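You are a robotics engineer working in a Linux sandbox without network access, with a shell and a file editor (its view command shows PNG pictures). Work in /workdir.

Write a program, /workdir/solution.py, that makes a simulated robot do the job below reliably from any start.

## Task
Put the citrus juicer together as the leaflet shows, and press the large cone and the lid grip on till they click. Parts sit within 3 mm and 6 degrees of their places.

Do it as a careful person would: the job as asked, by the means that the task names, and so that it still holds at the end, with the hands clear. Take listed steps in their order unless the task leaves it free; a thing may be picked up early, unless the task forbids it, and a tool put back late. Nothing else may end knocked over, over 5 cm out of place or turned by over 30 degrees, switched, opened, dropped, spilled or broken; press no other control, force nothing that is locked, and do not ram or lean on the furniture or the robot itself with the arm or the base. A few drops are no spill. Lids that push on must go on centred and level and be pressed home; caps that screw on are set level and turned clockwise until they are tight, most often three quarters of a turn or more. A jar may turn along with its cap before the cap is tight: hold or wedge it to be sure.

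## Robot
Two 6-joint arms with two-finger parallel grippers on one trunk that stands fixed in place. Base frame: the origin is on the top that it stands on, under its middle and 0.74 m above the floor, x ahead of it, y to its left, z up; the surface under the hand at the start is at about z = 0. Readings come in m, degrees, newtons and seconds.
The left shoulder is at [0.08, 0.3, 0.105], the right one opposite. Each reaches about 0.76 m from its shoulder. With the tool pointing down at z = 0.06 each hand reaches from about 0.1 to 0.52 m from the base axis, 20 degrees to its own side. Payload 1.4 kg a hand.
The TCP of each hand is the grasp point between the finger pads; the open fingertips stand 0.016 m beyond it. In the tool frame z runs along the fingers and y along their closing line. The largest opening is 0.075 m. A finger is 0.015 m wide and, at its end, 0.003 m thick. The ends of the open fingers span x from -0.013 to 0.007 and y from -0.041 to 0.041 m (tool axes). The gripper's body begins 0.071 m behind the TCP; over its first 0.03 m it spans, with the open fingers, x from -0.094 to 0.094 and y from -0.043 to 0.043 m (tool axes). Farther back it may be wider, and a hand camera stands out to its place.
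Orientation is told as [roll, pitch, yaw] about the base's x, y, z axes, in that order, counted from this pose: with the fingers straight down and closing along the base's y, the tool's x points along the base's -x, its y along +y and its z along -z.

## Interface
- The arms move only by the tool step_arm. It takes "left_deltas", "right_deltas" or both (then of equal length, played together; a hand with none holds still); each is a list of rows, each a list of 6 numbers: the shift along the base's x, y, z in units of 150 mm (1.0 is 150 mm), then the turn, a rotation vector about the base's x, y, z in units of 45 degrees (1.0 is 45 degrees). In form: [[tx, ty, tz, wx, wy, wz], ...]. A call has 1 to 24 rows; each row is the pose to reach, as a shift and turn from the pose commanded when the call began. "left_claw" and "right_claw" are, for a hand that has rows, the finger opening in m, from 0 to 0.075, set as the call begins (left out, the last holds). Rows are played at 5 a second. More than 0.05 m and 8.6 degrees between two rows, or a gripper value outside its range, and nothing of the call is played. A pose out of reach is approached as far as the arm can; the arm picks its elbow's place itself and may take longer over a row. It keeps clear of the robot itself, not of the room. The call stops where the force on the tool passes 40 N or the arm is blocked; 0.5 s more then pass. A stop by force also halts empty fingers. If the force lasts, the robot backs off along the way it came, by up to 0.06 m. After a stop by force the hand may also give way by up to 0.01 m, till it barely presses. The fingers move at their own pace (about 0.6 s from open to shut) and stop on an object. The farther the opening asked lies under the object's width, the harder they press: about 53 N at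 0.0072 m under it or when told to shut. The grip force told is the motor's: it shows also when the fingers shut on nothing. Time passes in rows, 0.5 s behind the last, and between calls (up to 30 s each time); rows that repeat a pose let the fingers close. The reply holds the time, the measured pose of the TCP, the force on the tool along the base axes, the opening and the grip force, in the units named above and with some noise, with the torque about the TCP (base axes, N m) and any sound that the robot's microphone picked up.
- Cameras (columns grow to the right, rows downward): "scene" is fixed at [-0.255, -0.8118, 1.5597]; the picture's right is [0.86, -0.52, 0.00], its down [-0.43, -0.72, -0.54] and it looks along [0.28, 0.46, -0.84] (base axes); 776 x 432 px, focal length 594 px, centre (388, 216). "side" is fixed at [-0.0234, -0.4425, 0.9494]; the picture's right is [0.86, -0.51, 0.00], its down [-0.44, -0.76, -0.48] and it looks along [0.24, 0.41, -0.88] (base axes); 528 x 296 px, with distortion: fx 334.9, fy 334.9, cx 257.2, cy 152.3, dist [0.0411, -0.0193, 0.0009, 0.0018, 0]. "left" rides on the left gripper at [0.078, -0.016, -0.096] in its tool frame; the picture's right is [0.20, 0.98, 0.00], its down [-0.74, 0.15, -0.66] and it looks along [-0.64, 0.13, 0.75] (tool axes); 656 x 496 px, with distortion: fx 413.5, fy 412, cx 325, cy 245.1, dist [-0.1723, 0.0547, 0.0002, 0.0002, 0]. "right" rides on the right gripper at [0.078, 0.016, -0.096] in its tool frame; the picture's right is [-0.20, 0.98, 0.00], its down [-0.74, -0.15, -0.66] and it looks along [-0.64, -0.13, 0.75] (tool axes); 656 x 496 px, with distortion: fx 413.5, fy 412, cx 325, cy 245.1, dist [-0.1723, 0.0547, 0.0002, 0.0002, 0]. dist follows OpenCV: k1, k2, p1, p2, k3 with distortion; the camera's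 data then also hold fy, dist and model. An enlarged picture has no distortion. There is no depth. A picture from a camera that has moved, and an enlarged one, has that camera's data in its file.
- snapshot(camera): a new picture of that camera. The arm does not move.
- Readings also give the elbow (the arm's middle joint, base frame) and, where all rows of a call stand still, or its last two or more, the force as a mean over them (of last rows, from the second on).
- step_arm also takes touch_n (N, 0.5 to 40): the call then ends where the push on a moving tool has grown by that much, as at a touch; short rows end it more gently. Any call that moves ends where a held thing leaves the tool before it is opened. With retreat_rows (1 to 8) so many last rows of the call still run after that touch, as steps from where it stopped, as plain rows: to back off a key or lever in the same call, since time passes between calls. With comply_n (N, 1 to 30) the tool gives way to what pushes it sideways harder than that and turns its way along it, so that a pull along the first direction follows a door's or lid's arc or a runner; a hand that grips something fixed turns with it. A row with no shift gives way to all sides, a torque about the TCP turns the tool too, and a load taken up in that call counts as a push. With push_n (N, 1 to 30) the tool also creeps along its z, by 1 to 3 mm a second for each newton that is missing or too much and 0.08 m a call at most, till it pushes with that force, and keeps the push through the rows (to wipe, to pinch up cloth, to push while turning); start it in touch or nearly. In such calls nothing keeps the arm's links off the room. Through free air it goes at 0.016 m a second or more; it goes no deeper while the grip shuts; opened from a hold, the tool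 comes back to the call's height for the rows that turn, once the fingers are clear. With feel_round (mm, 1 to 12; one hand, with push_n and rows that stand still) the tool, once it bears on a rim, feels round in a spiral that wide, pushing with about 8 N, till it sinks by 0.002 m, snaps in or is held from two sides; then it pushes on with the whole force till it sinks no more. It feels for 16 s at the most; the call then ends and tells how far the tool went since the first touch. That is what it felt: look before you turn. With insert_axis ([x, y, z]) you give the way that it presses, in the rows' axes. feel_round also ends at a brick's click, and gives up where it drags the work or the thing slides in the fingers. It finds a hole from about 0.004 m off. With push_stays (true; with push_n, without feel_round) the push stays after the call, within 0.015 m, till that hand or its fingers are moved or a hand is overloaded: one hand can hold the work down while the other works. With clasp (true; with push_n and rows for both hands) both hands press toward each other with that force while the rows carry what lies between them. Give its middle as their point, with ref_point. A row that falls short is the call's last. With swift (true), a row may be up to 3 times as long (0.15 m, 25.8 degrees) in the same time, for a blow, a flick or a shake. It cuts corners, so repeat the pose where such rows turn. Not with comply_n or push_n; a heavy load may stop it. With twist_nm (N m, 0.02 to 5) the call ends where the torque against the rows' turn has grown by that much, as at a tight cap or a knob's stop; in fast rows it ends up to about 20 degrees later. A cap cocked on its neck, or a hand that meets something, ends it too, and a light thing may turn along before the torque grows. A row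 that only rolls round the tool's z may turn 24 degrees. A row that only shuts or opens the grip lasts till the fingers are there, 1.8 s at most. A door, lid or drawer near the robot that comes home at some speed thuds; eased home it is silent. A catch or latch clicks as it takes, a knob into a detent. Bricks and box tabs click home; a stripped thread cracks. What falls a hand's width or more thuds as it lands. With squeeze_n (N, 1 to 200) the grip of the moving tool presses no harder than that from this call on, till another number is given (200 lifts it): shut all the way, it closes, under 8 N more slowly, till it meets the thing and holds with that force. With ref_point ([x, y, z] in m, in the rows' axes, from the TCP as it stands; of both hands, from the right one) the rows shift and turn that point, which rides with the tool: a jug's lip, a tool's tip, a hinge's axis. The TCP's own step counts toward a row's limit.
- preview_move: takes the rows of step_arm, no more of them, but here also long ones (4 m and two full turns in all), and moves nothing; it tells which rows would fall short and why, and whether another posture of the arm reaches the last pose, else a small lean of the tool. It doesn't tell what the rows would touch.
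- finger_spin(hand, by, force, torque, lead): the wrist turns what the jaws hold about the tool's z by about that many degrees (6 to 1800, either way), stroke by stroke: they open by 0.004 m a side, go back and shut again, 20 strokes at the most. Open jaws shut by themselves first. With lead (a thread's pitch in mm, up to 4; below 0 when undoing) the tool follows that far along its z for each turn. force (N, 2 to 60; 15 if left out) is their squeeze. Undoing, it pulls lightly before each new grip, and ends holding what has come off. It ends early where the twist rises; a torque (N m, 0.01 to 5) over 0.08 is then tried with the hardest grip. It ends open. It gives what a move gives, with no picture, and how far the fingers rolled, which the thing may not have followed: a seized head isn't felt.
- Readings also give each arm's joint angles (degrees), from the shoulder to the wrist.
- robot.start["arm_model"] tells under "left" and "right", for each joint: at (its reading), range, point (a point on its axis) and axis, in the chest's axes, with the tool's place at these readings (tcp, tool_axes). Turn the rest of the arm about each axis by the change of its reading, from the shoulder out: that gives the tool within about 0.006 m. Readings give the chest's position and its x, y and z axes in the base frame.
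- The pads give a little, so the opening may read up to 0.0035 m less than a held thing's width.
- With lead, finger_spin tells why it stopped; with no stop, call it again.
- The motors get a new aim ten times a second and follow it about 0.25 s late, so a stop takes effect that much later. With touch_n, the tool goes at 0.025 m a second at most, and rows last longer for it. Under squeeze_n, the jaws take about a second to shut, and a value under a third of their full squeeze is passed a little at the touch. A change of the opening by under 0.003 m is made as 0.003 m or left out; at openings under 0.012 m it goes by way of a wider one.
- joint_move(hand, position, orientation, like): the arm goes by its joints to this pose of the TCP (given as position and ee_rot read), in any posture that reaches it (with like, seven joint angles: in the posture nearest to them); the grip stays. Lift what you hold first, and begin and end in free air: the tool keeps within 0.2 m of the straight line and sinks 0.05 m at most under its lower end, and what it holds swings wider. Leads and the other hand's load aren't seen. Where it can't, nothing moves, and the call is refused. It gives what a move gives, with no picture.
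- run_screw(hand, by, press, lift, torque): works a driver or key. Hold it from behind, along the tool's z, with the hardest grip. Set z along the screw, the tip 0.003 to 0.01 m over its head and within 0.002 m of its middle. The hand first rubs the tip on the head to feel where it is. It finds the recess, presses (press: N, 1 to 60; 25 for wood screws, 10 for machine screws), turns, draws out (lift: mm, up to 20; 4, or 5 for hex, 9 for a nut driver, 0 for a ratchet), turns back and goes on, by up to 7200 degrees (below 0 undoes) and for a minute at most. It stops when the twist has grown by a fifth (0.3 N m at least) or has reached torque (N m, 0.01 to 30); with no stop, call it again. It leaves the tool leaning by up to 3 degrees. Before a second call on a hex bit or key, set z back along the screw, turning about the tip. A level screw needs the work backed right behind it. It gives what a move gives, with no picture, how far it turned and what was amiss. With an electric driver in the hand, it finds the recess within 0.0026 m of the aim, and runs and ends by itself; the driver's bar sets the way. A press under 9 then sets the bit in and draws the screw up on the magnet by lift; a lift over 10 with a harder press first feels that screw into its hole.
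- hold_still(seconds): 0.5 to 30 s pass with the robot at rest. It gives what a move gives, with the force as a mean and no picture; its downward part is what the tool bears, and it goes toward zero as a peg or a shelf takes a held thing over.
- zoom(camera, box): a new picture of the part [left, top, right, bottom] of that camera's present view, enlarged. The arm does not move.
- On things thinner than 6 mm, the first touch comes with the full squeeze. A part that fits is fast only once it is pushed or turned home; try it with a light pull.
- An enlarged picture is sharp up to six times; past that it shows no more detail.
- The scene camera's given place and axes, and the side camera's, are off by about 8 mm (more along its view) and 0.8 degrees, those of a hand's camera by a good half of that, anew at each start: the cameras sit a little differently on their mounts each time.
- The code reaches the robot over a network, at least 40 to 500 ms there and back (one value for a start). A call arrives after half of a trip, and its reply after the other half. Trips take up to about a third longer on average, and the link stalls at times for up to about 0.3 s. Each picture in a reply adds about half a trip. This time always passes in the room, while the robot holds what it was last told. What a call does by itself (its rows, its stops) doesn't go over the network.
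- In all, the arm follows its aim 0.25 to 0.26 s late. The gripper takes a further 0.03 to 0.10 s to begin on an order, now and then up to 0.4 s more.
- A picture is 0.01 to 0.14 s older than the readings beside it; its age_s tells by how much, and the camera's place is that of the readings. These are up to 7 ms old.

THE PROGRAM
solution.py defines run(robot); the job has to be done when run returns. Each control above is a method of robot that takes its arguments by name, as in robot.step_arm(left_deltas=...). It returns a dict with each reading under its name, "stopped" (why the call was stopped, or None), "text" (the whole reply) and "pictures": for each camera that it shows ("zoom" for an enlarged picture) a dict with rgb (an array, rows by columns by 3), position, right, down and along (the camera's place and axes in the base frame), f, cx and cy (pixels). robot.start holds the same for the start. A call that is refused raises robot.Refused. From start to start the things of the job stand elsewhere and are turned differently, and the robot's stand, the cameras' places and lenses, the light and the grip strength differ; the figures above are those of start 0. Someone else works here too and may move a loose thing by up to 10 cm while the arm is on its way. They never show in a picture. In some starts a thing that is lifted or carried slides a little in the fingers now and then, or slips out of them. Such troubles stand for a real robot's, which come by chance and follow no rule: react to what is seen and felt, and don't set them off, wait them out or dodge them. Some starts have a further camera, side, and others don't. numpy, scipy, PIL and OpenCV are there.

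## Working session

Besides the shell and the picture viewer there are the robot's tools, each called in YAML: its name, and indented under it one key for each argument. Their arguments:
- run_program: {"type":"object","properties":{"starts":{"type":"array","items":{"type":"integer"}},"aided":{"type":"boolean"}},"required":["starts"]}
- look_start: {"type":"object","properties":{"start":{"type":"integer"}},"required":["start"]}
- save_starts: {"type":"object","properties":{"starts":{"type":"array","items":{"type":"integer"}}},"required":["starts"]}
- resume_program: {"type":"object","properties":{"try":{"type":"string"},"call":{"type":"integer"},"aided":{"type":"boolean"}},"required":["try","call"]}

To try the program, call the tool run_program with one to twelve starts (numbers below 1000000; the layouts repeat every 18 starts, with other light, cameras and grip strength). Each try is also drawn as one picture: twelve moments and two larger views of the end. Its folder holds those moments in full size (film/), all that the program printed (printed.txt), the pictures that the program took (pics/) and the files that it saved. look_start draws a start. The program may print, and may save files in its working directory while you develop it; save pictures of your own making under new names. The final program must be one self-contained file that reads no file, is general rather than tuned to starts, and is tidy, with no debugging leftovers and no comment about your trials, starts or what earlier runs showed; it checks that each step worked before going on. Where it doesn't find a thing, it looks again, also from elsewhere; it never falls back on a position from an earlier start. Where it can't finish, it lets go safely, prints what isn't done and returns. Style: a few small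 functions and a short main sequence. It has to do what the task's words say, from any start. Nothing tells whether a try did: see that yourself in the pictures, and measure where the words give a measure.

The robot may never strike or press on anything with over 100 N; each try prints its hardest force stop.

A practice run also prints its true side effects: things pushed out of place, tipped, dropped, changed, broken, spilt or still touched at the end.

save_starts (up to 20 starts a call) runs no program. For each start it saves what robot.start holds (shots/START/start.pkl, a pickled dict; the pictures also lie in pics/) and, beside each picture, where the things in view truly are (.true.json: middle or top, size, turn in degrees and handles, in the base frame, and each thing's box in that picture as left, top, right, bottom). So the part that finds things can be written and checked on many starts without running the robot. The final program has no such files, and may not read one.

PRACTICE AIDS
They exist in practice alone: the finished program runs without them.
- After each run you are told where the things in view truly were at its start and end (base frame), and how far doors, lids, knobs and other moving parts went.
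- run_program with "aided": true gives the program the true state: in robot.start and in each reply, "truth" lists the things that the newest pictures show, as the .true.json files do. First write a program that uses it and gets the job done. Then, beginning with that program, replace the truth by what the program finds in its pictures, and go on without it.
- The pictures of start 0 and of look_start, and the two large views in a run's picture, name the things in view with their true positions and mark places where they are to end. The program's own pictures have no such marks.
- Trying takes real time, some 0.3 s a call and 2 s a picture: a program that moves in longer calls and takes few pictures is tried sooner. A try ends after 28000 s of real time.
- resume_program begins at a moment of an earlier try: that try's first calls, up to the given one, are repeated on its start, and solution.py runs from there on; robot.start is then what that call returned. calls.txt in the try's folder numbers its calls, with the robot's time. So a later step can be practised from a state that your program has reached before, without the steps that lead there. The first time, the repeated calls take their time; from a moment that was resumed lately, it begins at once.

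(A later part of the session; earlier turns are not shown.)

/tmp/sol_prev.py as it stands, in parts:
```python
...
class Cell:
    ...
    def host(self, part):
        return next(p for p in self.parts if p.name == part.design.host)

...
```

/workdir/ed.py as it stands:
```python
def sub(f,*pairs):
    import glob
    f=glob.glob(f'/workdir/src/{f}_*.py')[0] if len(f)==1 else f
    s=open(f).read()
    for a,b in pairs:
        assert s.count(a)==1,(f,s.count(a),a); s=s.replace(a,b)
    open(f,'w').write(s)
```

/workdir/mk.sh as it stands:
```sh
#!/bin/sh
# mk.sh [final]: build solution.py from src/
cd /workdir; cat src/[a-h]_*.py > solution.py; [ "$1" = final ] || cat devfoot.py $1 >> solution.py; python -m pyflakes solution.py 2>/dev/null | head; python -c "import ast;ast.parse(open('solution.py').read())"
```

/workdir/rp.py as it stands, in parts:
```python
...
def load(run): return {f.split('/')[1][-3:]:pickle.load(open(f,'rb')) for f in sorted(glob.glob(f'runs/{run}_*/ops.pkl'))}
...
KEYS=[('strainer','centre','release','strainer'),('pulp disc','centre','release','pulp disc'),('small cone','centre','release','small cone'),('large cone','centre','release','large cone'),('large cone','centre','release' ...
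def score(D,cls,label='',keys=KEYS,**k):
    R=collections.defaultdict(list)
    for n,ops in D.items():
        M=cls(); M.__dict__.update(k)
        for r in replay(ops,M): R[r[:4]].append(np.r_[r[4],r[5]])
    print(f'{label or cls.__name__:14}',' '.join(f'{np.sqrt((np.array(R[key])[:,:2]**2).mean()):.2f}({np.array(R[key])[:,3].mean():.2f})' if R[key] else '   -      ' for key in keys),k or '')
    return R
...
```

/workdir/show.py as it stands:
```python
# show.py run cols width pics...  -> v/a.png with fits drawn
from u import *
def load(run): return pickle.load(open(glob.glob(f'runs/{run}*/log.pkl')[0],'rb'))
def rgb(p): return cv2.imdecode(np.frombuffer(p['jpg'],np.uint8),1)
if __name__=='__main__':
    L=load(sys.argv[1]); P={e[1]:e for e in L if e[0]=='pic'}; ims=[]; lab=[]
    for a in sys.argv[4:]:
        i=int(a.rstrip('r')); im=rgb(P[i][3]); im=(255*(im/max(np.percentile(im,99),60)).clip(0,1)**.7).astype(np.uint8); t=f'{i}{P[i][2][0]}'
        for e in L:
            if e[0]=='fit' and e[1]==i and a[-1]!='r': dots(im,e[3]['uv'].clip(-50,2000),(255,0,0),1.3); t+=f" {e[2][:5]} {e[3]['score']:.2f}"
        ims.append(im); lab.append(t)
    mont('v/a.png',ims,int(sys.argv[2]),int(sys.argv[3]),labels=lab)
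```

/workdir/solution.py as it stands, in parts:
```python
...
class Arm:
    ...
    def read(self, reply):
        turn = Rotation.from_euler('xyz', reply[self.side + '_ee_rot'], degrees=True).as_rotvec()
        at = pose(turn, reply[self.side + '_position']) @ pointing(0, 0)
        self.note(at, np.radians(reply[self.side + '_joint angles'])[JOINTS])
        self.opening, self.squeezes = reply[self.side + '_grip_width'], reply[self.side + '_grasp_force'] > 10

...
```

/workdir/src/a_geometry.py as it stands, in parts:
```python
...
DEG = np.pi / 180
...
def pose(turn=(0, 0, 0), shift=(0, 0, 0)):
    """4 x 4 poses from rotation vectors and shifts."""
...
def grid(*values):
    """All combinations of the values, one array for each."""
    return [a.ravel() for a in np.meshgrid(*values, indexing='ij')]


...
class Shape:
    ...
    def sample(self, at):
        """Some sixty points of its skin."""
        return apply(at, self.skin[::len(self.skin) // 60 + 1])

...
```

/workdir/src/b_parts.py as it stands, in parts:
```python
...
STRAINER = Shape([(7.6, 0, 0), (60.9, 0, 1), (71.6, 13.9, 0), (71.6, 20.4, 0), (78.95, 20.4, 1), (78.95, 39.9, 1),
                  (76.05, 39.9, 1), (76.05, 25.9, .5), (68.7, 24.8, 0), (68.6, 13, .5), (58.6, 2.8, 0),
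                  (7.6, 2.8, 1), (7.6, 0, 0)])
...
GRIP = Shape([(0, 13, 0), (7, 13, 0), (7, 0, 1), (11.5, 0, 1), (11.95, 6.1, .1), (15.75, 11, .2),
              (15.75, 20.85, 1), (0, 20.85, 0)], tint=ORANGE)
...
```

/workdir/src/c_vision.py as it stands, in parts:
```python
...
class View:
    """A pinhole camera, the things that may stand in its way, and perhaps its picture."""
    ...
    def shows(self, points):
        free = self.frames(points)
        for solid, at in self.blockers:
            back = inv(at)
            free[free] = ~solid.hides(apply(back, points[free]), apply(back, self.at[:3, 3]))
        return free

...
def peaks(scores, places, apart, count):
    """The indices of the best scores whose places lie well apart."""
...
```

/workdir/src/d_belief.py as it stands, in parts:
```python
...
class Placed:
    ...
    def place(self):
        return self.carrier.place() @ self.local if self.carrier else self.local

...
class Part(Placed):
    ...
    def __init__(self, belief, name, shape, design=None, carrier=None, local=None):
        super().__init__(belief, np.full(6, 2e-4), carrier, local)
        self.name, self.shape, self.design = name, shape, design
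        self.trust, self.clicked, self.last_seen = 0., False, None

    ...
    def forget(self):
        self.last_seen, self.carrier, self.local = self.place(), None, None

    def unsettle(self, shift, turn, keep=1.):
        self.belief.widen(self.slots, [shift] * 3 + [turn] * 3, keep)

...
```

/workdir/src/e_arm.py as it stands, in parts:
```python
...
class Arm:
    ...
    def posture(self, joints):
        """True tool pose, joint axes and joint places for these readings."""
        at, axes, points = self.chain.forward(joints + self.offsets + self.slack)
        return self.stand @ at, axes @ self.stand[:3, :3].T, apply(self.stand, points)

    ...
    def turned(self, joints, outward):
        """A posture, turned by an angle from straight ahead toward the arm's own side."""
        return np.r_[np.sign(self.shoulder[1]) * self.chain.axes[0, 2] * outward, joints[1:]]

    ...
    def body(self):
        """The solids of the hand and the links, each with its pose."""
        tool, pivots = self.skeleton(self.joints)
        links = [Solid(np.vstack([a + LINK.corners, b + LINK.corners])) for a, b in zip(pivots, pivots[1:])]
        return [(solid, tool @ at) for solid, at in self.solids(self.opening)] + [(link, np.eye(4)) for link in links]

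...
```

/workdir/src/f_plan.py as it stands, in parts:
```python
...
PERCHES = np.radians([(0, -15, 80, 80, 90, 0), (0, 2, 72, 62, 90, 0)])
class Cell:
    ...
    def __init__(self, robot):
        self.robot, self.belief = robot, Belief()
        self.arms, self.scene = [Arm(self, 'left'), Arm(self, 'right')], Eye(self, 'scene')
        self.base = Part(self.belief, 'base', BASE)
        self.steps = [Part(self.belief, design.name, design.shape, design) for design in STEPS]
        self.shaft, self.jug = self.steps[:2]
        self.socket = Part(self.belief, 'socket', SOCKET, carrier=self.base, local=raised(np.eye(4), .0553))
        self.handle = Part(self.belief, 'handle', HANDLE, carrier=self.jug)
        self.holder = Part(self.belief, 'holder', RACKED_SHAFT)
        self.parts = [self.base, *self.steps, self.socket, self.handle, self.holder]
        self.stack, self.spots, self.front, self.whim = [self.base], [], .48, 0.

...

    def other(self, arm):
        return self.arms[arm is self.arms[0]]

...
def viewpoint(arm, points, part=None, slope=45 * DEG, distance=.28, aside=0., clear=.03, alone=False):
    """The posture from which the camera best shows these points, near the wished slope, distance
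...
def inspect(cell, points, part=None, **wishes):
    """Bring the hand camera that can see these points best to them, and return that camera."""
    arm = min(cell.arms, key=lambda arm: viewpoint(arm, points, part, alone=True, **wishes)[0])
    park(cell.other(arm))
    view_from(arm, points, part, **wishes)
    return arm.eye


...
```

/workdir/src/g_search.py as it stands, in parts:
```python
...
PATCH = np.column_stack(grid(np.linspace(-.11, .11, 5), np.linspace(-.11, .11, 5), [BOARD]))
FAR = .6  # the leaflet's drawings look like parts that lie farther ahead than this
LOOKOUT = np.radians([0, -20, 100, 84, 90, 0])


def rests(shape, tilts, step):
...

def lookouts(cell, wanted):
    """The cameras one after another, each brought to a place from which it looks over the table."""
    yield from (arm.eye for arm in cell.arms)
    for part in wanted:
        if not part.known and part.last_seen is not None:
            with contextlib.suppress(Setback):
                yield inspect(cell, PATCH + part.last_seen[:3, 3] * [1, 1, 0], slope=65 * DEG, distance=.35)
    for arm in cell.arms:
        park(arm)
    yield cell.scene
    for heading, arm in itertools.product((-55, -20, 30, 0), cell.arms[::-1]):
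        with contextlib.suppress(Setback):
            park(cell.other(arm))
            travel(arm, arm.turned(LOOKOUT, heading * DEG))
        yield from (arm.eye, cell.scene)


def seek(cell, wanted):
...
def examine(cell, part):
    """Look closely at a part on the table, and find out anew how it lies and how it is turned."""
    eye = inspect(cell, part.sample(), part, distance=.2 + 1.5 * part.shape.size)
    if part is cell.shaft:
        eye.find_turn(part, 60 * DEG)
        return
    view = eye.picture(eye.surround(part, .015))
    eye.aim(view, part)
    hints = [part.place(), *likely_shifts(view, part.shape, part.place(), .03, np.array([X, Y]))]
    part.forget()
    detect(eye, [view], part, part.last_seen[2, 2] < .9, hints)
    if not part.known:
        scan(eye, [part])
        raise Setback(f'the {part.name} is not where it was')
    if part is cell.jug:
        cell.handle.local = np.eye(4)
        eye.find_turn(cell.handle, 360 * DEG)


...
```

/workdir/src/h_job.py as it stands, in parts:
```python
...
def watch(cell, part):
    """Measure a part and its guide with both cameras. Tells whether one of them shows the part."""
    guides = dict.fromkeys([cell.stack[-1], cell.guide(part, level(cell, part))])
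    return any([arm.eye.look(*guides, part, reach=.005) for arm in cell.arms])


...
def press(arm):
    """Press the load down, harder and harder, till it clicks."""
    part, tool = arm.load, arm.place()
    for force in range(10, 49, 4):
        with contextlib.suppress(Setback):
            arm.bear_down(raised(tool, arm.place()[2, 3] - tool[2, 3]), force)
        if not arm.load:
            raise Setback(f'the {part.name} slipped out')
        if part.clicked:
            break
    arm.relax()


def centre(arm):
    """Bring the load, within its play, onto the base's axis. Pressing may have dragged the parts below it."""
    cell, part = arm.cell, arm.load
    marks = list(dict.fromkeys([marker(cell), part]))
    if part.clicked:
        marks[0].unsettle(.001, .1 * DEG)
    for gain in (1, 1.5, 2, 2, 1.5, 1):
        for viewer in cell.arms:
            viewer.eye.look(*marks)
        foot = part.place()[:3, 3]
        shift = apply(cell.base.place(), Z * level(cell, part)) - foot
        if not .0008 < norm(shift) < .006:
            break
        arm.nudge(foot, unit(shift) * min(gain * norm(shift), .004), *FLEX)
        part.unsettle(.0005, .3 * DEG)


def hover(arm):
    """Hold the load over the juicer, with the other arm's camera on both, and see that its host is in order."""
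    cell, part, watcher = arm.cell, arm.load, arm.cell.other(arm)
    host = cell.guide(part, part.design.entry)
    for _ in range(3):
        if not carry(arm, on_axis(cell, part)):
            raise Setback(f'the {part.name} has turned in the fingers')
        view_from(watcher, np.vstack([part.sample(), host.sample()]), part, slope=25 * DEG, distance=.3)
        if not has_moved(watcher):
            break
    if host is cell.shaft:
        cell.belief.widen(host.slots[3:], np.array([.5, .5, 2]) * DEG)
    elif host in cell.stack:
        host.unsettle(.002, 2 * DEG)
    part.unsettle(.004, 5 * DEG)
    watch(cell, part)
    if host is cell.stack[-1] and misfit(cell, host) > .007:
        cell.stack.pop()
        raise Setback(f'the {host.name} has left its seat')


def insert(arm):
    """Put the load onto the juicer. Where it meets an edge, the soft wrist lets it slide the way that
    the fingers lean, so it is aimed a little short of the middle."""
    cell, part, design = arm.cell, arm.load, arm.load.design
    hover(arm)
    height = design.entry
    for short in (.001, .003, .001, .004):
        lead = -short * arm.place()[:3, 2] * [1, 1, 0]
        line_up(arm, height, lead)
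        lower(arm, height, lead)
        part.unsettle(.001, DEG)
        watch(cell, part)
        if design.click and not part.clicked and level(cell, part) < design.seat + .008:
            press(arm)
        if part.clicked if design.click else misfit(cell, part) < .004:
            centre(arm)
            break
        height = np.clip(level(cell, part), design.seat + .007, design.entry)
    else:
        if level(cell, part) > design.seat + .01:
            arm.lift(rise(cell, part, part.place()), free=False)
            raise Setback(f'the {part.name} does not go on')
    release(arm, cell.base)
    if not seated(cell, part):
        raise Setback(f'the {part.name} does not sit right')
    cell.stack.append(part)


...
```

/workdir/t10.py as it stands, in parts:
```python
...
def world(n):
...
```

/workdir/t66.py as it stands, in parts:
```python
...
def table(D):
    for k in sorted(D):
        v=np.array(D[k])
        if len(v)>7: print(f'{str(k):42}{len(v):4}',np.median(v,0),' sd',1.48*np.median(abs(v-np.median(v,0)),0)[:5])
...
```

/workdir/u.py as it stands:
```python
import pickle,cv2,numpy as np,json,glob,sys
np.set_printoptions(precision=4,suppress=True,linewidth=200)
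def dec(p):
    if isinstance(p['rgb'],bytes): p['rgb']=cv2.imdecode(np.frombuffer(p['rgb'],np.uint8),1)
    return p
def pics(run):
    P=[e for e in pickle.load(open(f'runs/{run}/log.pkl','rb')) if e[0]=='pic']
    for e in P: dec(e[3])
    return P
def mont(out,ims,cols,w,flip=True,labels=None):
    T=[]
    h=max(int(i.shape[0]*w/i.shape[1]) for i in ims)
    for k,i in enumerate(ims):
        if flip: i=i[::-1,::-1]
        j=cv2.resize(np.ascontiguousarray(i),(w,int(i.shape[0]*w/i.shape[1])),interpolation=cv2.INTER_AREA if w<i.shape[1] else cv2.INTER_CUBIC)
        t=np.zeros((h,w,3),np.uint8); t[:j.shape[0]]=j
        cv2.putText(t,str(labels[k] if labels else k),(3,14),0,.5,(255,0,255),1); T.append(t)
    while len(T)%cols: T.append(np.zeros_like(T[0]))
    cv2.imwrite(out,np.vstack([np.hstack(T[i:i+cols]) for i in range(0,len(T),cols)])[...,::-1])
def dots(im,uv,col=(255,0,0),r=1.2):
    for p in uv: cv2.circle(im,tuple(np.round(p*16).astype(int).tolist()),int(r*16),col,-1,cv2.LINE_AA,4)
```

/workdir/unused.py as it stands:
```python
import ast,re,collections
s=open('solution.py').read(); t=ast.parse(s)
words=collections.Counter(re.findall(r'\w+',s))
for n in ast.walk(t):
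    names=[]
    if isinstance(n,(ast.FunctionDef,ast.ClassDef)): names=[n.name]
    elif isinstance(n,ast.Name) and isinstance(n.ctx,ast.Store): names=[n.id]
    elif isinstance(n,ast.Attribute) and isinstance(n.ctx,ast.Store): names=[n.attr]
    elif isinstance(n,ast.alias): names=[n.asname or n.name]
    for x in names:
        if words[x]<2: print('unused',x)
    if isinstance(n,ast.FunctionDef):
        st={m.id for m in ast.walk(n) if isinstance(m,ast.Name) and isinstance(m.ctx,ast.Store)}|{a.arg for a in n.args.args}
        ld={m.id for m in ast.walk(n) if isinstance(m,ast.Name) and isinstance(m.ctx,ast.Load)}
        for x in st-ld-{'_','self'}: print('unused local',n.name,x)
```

```bash
cd /workdir && grep -nE "^#|strainer" runs/037_start232/out.txt | awk -F: '{print $2":"$3}' | awk '/^#/{last=$1" "$2" "$3} /strainer: ok/{print last,$0}' | cut -c1-110 | head -14; for f in runs/03[2467]_*/out.txt; do awk '/^#/{t=$2} /== plan shaft/{printf "%s:%s ", substr(FILENAME,15,3), t; exit}' $f; done; echo; python show.py 037_start232 4 350 108r 113r 118r 123r 128r 133r 138r 143r 104r 109r 114r 119r
```

```text
#24 t101 l    p14 l strainer: ok 0.69 n237 inn [0. 0. 0.] 0.0 sd 100.3 err [  4.4 -29.3 -15.5] tilt 3.2/0
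#208 t582 l    p92 l strainer: ok 0.84 n329 inn [0. 0. 0.] 0.0 sd 100.3 err [11.2 -6.4  8.2] tilt 1.1/0
#212 t609 r    p93 r strainer: ok 0.81 n214 inn [ 3.4 -3.6 -2.3] 0.3 sd 4.1 err [ 9.6 -4.7  1.1] tilt 0.4/0
#214 t612 r    p94 r strainer: ok 0.78 n209 inn [ 1.4 -0.2 -0.7] 0.3 sd 2.0 err [ 9.1 -4.3  0.8] tilt 0.4/0
#216 t615 r    p95 r strainer: ok 0.74 n204 inn [ 0.5  0.3 -0.8] 0.3 sd 1.7 err [ 8.9 -4.2  1. ] tilt 0.4/0
#221 t626 r    p96 r strainer: ok 0.69 n180 inn [ 0.1  1.2 -0.7] 0.9 sd 2.6 err [ 8.3 -4.3  0.6] tilt 1.0/1
#225 t634 r    p98 r strainer: ok 0.69 n232 inn [0. 0. 0.] 0.0 sd 100.2 err [ 296.1 -124.8    8.3] tilt 13.5/0
#311 t912 r    p155 r strainer: ok 0.60 n128 inn [0. 0. 0.] 0.0 sd 100.2 err [175.3 754.3   9.6] tilt 16.8/0
#396 t1182 r    p214 s strainer: ok 0.62 n144 inn [0. 0. 0.] 0.0 sd 100.2 err [22.2 -2.2  1.3] tilt 176.3/0
#405 t1242 l    p217 l strainer: ok 0.86 n327 inn [0. 0. 0.] 0.0 sd 100.2 err [ 7.3 -6.3  3.5] tilt 0.7/0
#407 t1264 l    p218 l strainer: ok 0.78 n181 inn [3.2 3.6 0.2] 0.2 sd 3.8 err [ 9.4 -6.8  2. ] tilt 0.5/0
#414 t1281 l    p219 l strainer: ok 0.75 n184 inn [ 0.8  1.1 -1.2] 0.0 sd 2.3 err [ 9.5 -6.2  2.4] tilt 0.5/0
#416 t1284 l    p220 l strainer: ok 0.74 n181 inn [ 0.8  0.6 -0.8] 0.1 sd 1.9 err [ 9.5 -5.9  2.5] tilt 0.5/0
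#425 t1304 l    p221 l strainer: ok 0.68 n143 inn [-1.   2.9 -2. ] 1.5 sd 2.7 err [ 9.3 -6.   4.2] tilt 1.9/2
180:t138 190:t203 191:t196 192:t237 193:t153 194:t124 195:t182 196:t119 197:t275 198:t135 199:t118 203:t201 191:t201 2/o:t146 7/o:t142 216:t136 217:t135 218:t219 219:t133 220:t156 221:t141 222:t109 223:t136 224:t114 225:t173 226:t184 227:t109 228:t127 229:t166 230:t120 231:t265 232:t220 233:t200 234:t122 235:t120 236:t125 237:t148 238:t119 239:t172 
```

View /workdir/v/a.png

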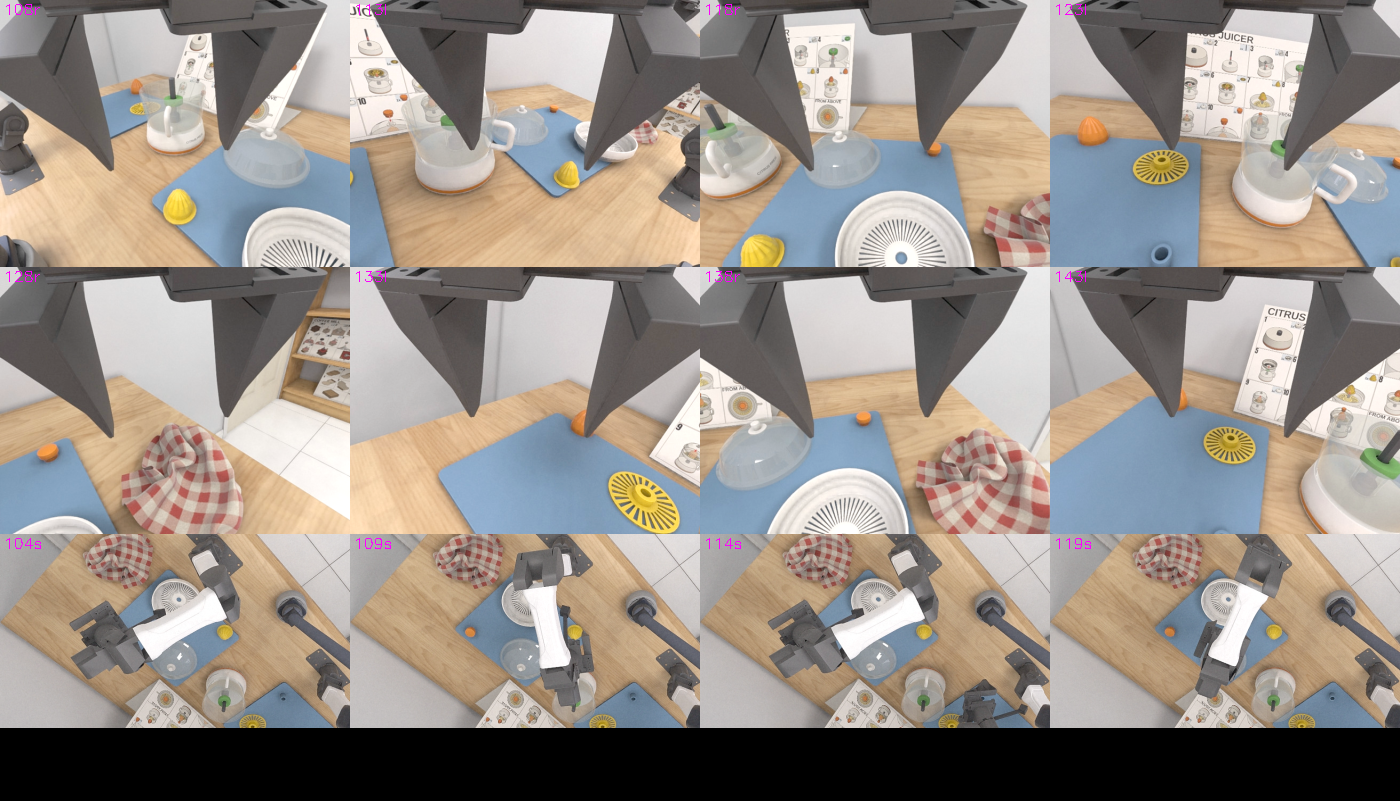

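```bash
cd /workdir && cat > t75.py <<'E'
from t10 import *
def cover(cell,posts,shape):
    xs,ys=np.arange(.1,.6,.04),np.arange(.66,-.58,-.04); N=np.zeros((len(xs),len(ys)),int)
    for arm,q in posts:
        for a in cell.arms: a.joints=a.turned(PERCHES[0],20*DEG)
        arm.joints=q
        for eye in (arm.eye,):
            v=View(eye.place(),.93*eye.lens['f'],eye.size/2,eye.size); v.blockers=[s for a in cell.arms for s in a.body()[:3 if a is arm else None]]
            for i,x in enumerate(xs):
                for j,y in enumerate(ys):
                    if norm(np.r_[x,y,0]-eye.place()[:3,3])<.55: N[i,j]+=v.shows(shape.sample(pose(shift=[x,y,.008]))).mean()>.8
    return N
def draw(*Ns):
    for rows in list(zip(*Ns))[::-1]: print('  |  '.join(''.join('.' if n==0 else str(min(n,9)) for n in r) for r in rows))
    print()
if __name__=='__main__':
  cell=world(0)
  for L in ([0,-20,100,84,90,0],[0,-20,100,100,90,0],[0,-20,100,68,90,0],[0,-20,85,84,90,0],[0,-30,90,84,90,0]):
    L=np.radians(L); posts=[(a,a.turned(L,h*DEG)) for h in (-55,-20,30,0) for a in cell.arms]
    a=cell.arms[1]; T=a.posture(a.turned(L,0))[0]; print(np.degrees(L),'tool',T[:3,3],'cam',(T@a.eye.local)[:3,3],(T@a.eye.local)[:3,2], np.degrees(a.chain.limits.T))
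    draw(cover(cell,posts,STRAINER),cover(cell,posts,GRIP))
E
python t75.py
```

```text
[  0. -20. 100.  84.  90.   0.] tool [ 0.24 -0.3   0.21] cam [ 0.14 -0.28  0.28] [ 0.83 -0.13 -0.55] [[-148.  -88.   20.  -88.    2. -118.]
 [ 173.  118.  175.   88.  178.  118.]]
.......111.111......111.1211...  |  .....111222211......112222211..
...1.1.112.1221....1221.12111.1  |  ...1112322322232..2322222232111
.111.11122.122.1..1.221123111.1  |  .121212322322332112332232232121
12211.3333223211...123223332211  |  1222322332322333113333233332232
.222123333223331..1433223333222  |  2222233333333353333533333333322
..22222332223434334343222332222  |  .222233333333455444543333333322
.112222322223333443333222232221  |  ..22223332333444444443332333222
.1112221...1223333332211..12211  |  1112223322234333443334322233222
111111.......11222211.......111  |  11112221...122333333221...12221
11111.........122211.........11  |  111111.......11122111.......111
.11...........12222............  |  11111......111222222111......11
............1111221111.........  |  .111.......111122221111.......1
.............1111.111..........  |  ...........111112211111........

[  0. -20. 100. 100.  90.   0.] tool [ 0.18 -0.3   0.21] cam [ 0.1  -0.28  0.31] [ 0.64 -0.13 -0.75] [[-148.  -88.   20.  -88.    2. -118.]
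 [ 173.  118.  175.   88.  178.  118.]]
...............................  |  ...............................
.......111.1..........1.111....  |  .......11132..........13111....
.......111.1111.....111.111....  |  ....1.111242111....111242111.1.
..111..111.111......1111111..11  |  ..1122111242111.11.111243111221
.1111..1112111..1...1112111..21  |  .112221113431111221111344111222
..1111..11211..1121..112111.211  |  1212223114431113223111344113222
...112..13211.112221.11221..211  |  1222222224431244223421344222222
..1.123234432.122221..244332211  |  .122322334432233343322344332232
...1223334333211222133334333221  |  .112333344443233443323444433332
....2233323332111.122333233322.  |  ..11233344433332342333344433321
...12222...22221...2222...22211  |  1111233333333222222223334333321
1111111.....111...1111.....1111  |  11112222...22221..12222..122221
.11111.......111..111.......111  |  1111111.....1111211111.....1111

[  0. -20. 100.  68.  90.   0.] tool [ 0.31 -0.3   0.23] cam [ 0.19 -0.28  0.27] [ 0.95 -0.13 -0.3 ] [[-148.  -88.   20.  -88.    2. -118.]
 [ 173.  118.  175.   88.  178.  118.]]
.112223322222233223322222333222  |  .112233333222333333332223333322
1122222322222233443322222232222  |  1122223332222334554332222333222
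1122222222222244444422222222222  |  1222223322222355445532222233222
1112221122111244444421112211222  |  1122222222222544444452222222222
1111111.....1124443311.....1121  |  1112221222112444444442112221222
1111.......111122221111.......1  |  111121.....112234432211.....121
111........111112211111........  |  1111.......111222222111.......1
11........11111111111111.......  |  111.......11111122111111.......
..........111111..111111.......  |  11........11111111111111.......
..........11111....11111.......  |  ..........111111..111111.......
..........1111.......111.......  |  ..........11111....11111.......
...............................  |  ..........1111......1111.......
...............................  |  ...........1..........11.......

[  0. -20.  85.  84.  90.   0.] tool [ 0.27 -0.3   0.28] cam [ 0.16 -0.28  0.32] [ 0.94 -0.13 -0.31] [[-148.  -88.   20.  -88.    2. -118.]
 [ 173.  118.  175.   88.  178.  118.]]
......1222222........2222221...  |  ......1223222........2223221...
...1223322222221..1222222233221  |  ...1223332223221..1223222333221
..12223222222322222232222223222  |  ..12233322223333333333222233322
.122221222111223442221112221222  |  .122223222223223442233222223222
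1112211.......134441........122  |  1222222222112224444222112222222
1111..........122221..........1  |  111221.......13333331.......122
111..........11122111..........  |  1111.........11222211.........1
11..........1111111111.........  |  111.........1111221111.........
1...........1111..1111.........  |  11..........1111111111.........
............111....111.........  |  1...........1111..1111.........
...........11........11........  |  ...........1111....1111........
...........1..........1........  |  ...........111.......11........
...............................  |  ...........1..........1........

[  0. -30.  90.  84.  90.   0.] tool [ 0.24 -0.3   0.29] cam [ 0.12 -0.28  0.32] [ 0.96 -0.13 -0.23] [[-148.  -88.   20.  -88.    2. -118.]
 [ 173.  118.  175.   88.  178.  118.]]
...............................  |  ...............................
......2222222.......122222221..  |  ......2232222.......122223221..
...1223222222221..1222222223221  |  ...1233322223332..2333222233321
..12221222111222222221112221222  |  ..12233222223222222223222223322
.122211......11133111.......122  |  .122222221112222442222111222222
1111...........2222...........1  |  112221.......11222211.......122
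111...........112211...........  |  1111..........122221..........1
11...........11111111..........  |  111..........11122111..........
1............111..111..........  |  11...........11111111..........
............111.....1..........  |  1...........1111..111..........
............1........1.........  |  ............11......11.........
...............................  |  ............1........1.........
...............................  |  ...............................
```

```bash
cd /workdir && cat > t76.py <<'E'
from t75 import *
cell=world(0); cell.steps[3].forget()
for ys in ([-.38,-.2,.2,.38],[-.3,0,.3]):
  posts=[]
  for y in ys:
    for a in cell.arms: a.joints=a.turned(PERCHES[0],20*DEG)
    pts=PATCH+[.2,y,0]
    arm=min(cell.arms,key=lambda arm: viewpoint(arm,pts,None,alone=True,slope=65*DEG,distance=.35)[0])
    c,q=viewpoint(arm,pts,None,slope=65*DEG,distance=.35); print(y,arm.side,round(c,2),None if q is None else (np.degrees(q).round(),(arm.posture(q)[0]@arm.eye.local)[:3,3]))
    if q is not None: posts.append((arm,q))
  draw(cover(cell,posts,STRAINER),cover(cell,posts,GRIP))
for L in ([0,-20,116,84,90,0],[0,-40,100,86,90,0],[0,-10,110,86,90,0],[0,-5,100,86,90,0]):
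    L=np.radians(L); posts=[(a,a.turned(L,h*DEG)) for h in (-55,-20,30,0) for a in cell.arms]
    a=cell.arms[1]; T=a.posture(a.turned(L,0))[0]; print(np.degrees(L),'tool',T[:3,3],'cam',(T@a.eye.local)[:3,3],(T@a.eye.local)[:3,2])
    if L[2]>1.8: draw(cover(cell,posts,STRAINER),cover(cell,posts,GRIP))
E
python t76.py
```

```text
-0.38 left 0.97 (array([ 68.,  15.,  81.,  46.,  74., -20.]), array([ 0.19, -0.01,  0.2 ]))
-0.2 left 0.63 (array([76., 21., 62., 77., 91.,  2.]), array([0.11, 0.02, 0.27]))
0.2 right 0.63 (array([76., 21., 61., 78., 91.,  2.]), array([ 0.11, -0.02,  0.27]))
0.38 right 0.79 (array([ 71.,  29.,  70.,  44.,  76., -17.]), array([0.19, 0.07, 0.17]))
...............................  |  ...............................
...............................  |  ............1........1....1....
.....1.....11........11........  |  .....11...1111......1111.11....
....111....11........11...11...  |  ....1111..11111....111111111...
....1111....11......11...1111..  |  ....11111..1111....1111111111..
...111111.1111.....1111.11111..  |  ...1111121.11111..11112112111..
...111121211111....1111211211..  |  ...1111222211111..11112222211..
..1111222211111....11112222211.  |  ..11112222211111..111122222211.
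..111122221111......1112222211.  |  ..11112222211111..111122222211.
..111122221111......1112222211.  |  ..1111222221111....11122222211.
..11111112111........111211111.  |  ..111122222111......1112222211.
..1111111.111........1111.1111.  |  ..111111121111......1112211111.
...........1..........1........  |  ..11111111111........112111111.

-0.3 left 0.82 (array([ 65.,  37.,  45.,  75.,  70., -38.]), array([ 0.25, -0.03,  0.22]))
0 left 0.55 (array([ 68., -21., 104.,  77.,  91.,   3.]), array([0.08, 0.2 , 0.27]))
0.3 right 0.93 (array([ 71.,  27.,  62.,  63.,  80., -18.]), array([0.18, 0.02, 0.22]))
...............................  |  ...............................
...............................  |  ........1.....1................
.......1.......11..............  |  .......11.....1111.........11..
......111......11..........11..  |  ......1111....1111.......1111..
.......111....11..........1111.  |  .....111111..1111.......111111.
......11111...111...1...11111..  |  ......111111.1111..11.11111111.
.....1111111..11111111.111111..  |  ....11.111111111111111111111...
....11111111..11111111111111...  |  ....111111112111111111211111...
....11111111..111111111111111..  |  ....11111111111111111121111111.
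....1111111....111111..1111111.  |  ....11111111..1111111121111111.
....1111111.....11111..1111111.  |  ....11111111..1111111.11111111.
.........11.....1111...1111111.  |  ....11111111...11111..11111111.
.................1111..11...11.  |  ....1..11111....11111121111111.

[  0. -20. 116.  84.  90.   0.] tool [ 0.2  -0.3   0.15] cam [ 0.12 -0.28  0.24] [ 0.64 -0.13 -0.75]
...............................  |  .....................1121111...
.........................1.....  |  ......11112211.....111221111.1.
........11..1.......111.11.....  |  ...12.111122111....111221111.21
...1....11.11.......111.11....1  |  .11122.111321111...11123111.221
...11...11.11........11.11...11  |  211122.1113211.1111.1123211.221
...111..11.11..1.....11.11..111  |  1211122112421121221111242112211
....11..11.1...1221...1.11..11.  |  .122122212421322222221242122212
....11.12211...1221...1222111..  |  ..12222313422222332222243122222
.....122322311.12211.23223321..  |  ...1223334432213333222344333221
.....22222222211..11222223221..  |  ....12333433332222223333433321.
....1111...1111.....111...1111.  |  1111.22332332221..12223323322..
....11......11.....11......111.  |  11111121...1221....1221...22111
..............1...11...........  |  ..11111.....1111.11111.....1111

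[  0. -40. 100.  86.  90.   0.] tool [ 0.19 -0.3   0.26] cam [ 0.07 -0.28  0.29] [ 0.96 -0.13 -0.26]
[  0. -10. 110.  86.  90.   0.] tool [ 0.22 -0.3   0.15] cam [ 0.15 -0.28  0.25] [ 0.56 -0.13 -0.82]
...............................  |  ...............................
...............................  |  ...........1..........1........
...............................  |  ....1..111121.......1122111..1.
........11...........1...1.....  |  ....22.11122111....11122111.121
........11.11........11.11.....  |  1.1112.1113211..1...1123211.211
....1...11.11........11.11...1.  |  .12112111232111.22.111232111211
....11..11.1..........1.11..11.  |  ..221222124211.2221.11242122212
.....1.12211....22....12121.1..  |  ...2212113422122222112243122122
.....1233223.1.1111..13223321..  |  ...1223334432213333122344333221
.....22222122111..11222222221..  |  ....12333433332222223333433321.
....1111....111....1111...1111.  |  1111122332322221..1222232332211
....111......1.....11.......11.  |  11111111...111.....1211...11111
..............1...11...........  |  ..11111.....1111111111.....1111

[  0.  -5. 100.  86.  90.   0.] tool [ 0.26 -0.3   0.17] cam [ 0.18 -0.28  0.26] [ 0.63 -0.13 -0.76]
```

```bash
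cd /workdir && grep -n "last_seen" src/*.py devfoot.py x8.py; python - <<'E'
from ed import sub
sub('d',("self.trust, self.clicked, self.last_seen = 0., False, None","self.trust, self.clicked, self.trail = 0., False, []"),
("""        self.last_seen, self.carrier, self.local = self.place(), None, None
""","""        self.trail.append(self.place())
        self.carrier, self.local = None, None
"""))
sub('g',("""LOOKOUT = np.radians([0, -20, 100, 84, 90, 0])
""","""LOOKOUT = np.radians([0, -20, 100, 84, 90, 0])
NOOKS = np.column_stack(grid([.2], [-.2, .2, -.38, .38, 0], [0]))  # too near the shoulders for the lookout
"""),
("""def lookouts(cell, wanted):
    \"\"\"The cameras one after another, each brought to a place from which it looks over the table.\"\"\"
    yield from (arm.eye for arm in cell.arms)
    for part in wanted:
        if not part.known and part.last_seen is not None:
            with contextlib.suppress(Setback):
                yield inspect(cell, PATCH + part.last_seen[:3, 3] * [1, 1, 0], slope=65 * DEG, distance=.35)
""","""def overlooks(cell, places):
    \"\"\"A hand camera, brought over each of these places on the table in turn.\"\"\"
    for place in places:
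        with contextlib.suppress(Setback):
            yield inspect(cell, PATCH + place, slope=65 * DEG, distance=.35)


def lookouts(cell, wanted):
    \"\"\"The cameras one after another, each brought to a place from which it looks over the table:
    first over the last places where the missing parts were, then over all of it.\"\"\"
    yield from (arm.eye for arm in cell.arms)
    for part in wanted:
        if part.trail and not part.known:
            places = np.array(part.trail)[:, :3, 3] * [1, 1, 0]
            yield from overlooks(cell, places[peaks(np.arange(len(places)) + 1, places, .1, 3)])
"""),
("""        yield from (arm.eye, cell.scene)
""","""        yield from (arm.eye, cell.scene)
    yield from overlooks(cell, NOOKS)
"""),
("part.last_seen[2, 2] < .9","part.trail[-1][2, 2] < .9"))
sub('f',("self.shaft, self.jug = self.steps[:2]","self.shaft, self.jug, _, self.strainer = self.steps[:4]"),
("""    def other(self, arm):""","""    def jolt(self):
        \"\"\"The load has touched the juicer: within their play, the shaft may have swayed and the strainer slid.\"\"\"
        self.belief.widen(self.shaft.slots[3:], np.array([.5, .5, 2]) * DEG)
        self.belief.widen(self.strainer.slots[:2], .001)

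    def other(self, arm):"""))
sub('h',("""    if host is cell.shaft:
        cell.belief.widen(host.slots[3:], np.array([.5, .5, 2]) * DEG)
    elif host in cell.stack:
""","""    if host in cell.stack and host is not cell.shaft:
"""),
("""    \"\"\"Bring the load, within its play, onto the base's axis. Pressing may have dragged the parts below it.\"\"\"
""","""    \"\"\"Bring the load, within its play, onto the base's axis.\"\"\"
"""),
("""    if part.clicked:
        marks[0].unsettle(.001, .1 * DEG)
""","""    cell.jolt()
"""),
("""        part.unsettle(.001, DEG)
        watch(cell, part)
        if design.click""","""        part.unsettle(.001, DEG)
        cell.jolt()
        watch(cell, part)
        if design.click"""))
E
cat > t77.py <<'E'
from rp import *
D=load('037'); print(' '*14,' '.join(f'{k[0][:5]}/{k[3][:4]:4}' for k in KEYS))
class V(Model):
    at=('lower','centre'); tilt=.5; d=.001
    def widen(s,slots,spread,keep,who):
        if who[0]=='centre' and len(slots)==6 and spread[0]==.001: return
        if who[0]=='hover' and len(slots)==3: return
        s.F.widen(slots,spread,keep)
    def event(s,w,probe):
        if w[0] in s.at:
            s.F.widen(s.F.slots['strainer'][:2],s.d); s.F.widen(s.F.slots['shaft'][3:],np.array([s.tilt,s.tilt,2])*DEG)
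K2=[(p,'line_up','lower','shaft') for p in('jug','collar','strainer','pulp disc','small cone')]+[(p,'centre','release',p) for p in('shaft','jug','collar')]
for keys in (KEYS,K2):
    score(D,Model,keys=keys); score(D,V,keys=keys); score(D,V,keys=keys,tilt=.3); score(D,V,keys=keys,at=('lower','centre','release'));  score(D,V,keys=keys,at=('lower','centre','release'),tilt=.3)
E
python t77.py
```

```text
src/d_belief.py:60:        self.trust, self.clicked, self.last_seen = 0., False, None
src/d_belief.py:73:        self.last_seen, self.carrier, self.local = self.place(), None, None
src/g_search.py:88:        if not part.known and part.last_seen is not None:
src/g_search.py:90:                yield inspect(cell, PATCH + part.last_seen[:3, 3] * [1, 1, 0], slope=65 * DEG, distance=.35)
src/g_search.py:122:    detect(eye, [view], part, part.last_seen[2, 2] < .9, hints)
               strai/stra pulp /pulp small/smal large/larg large/stra lid/lid  lid g/lid  large/larg large/stra
Model          0.65(0.59) 0.54(0.63) 0.83(0.54) 0.69(0.73) 0.64(0.63) 0.52(0.68) 0.63(0.84) 0.71(0.91) 0.64(0.61) 
V              0.64(0.60) 0.61(0.77) 0.64(0.64) 0.51(0.78) 0.46(0.69) 0.49(0.72) 0.59(0.88) 0.56(0.93) 0.45(0.67) 
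V              0.63(0.60) 0.62(0.76) 0.63(0.63) 0.52(0.77) 0.45(0.69) 0.49(0.72) 0.59(0.87) 0.56(0.93) 0.45(0.66) {'tilt': 0.3}
V              0.64(0.61) 0.61(0.77) 0.63(0.66) 0.49(0.86) 0.45(0.79) 0.47(0.78) 0.59(0.90) 0.54(0.99) 0.44(1.26) {'at': ('lower', 'centre', 'release')}
V              0.64(0.60) 0.62(0.77) 0.63(0.65) 0.49(0.86) 0.44(0.79) 0.47(0.78) 0.58(0.90) 0.54(0.99) 0.44(1.26) {'at': ('lower', 'centre', 'release'), 'tilt': 0.3}
Model          0.38(0.47) 0.39(0.31) 0.44(0.35) 0.38(0.40) 0.52(0.32) 0.49(0.32) 0.66(0.40) 0.51(0.39) 
V              0.40(0.35) 0.35(0.33) 0.44(0.40) 0.37(0.44) 0.52(0.35) 0.49(0.35) 0.66(0.40) 0.50(0.39) 
V              0.40(0.35) 0.35(0.30) 0.42(0.34) 0.37(0.38) 0.53(0.33) 0.49(0.34) 0.66(0.40) 0.50(0.39) {'tilt': 0.3}
V              0.40(0.35) 0.35(0.33) 0.45(0.41) 0.37(0.45) 0.52(0.36) 0.49(0.35) 0.66(0.40) 0.50(0.39) {'at': ('lower', 'centre', 'release')}
V              0.40(0.35) 0.35(0.31) 0.43(0.36) 0.37(0.40) 0.53(0.35) 0.49(0.34) 0.66(0.40) 0.50(0.39) {'at': ('lower', 'centre', 'release'), 'tilt': 0.3}
```

```bash
cd /workdir && ./mk.sh final && python unused.py && awk 'length>120' solution.py | wc -l && wc -l solution.py && python -c "import ast;ast.parse(open('solution.py').read())" && cat t10.py | head -50
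```

```text
unused run
0
1709 solution.py
import pickle,glob,sys,time,json
exec(''.join(open(f).read() for f in sorted(glob.glob('src/[a-h]_*.py'))))
exec(open('devfoot.py').read().split('def wrap')[0])
np.set_printoptions(precision=2,suppress=True,linewidth=200)
def world(n):
    st=pickle.load(open(f'shots/{n}/start.pkl','rb')); T={}
    for f in glob.glob(f'shots/{n}/pics/*.true.json'):
        d=json.load(open(f)); d=d if isinstance(d,list) else d.get('things',d)
        for o in d: T[o['name']]=o
    class R: start=st
    cell=Cell(R)
    for p in [cell.base,*cell.steps]:
        t=T[TNAME[p.name]]; p.local=truepose(t)
        if t['tilt']>25: p.local=pose(shift=np.r_[t['centre'][:2],0])@p.shape.resting(t['tilt']*DEG,t['yaw']*DEG)
    cell.handle.local=np.eye(4); cell.holder.shape=HOLDER; cell.holder.local=cell.shaft.place()
    return cell
if __name__=='__main__':
  for n in map(int,sys.argv[1:]):
    cell=world(n); out=[]; t0=time.time()
    for part in cell.steps:
        o=part.name.split()[0][:5]
        for _ in range(4):
            arm,take,end=plan(cell,part); cell.spots.append(part.middle()*[1,1,0])
            o+=f" {arm.side[0]}{np.degrees(np.arccos(-take[2,2])):.0f}"
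            if end is None: break
            o+=f' -> {end[:2,3]} {end[:3,2]}'; part.local=end
        out.append(o)
        part.local=on_axis(cell,part); cell.stack.append(part)
    print(n,cell.base.place()[:2,3],' | '.join(out),round(time.time()-t0))
```

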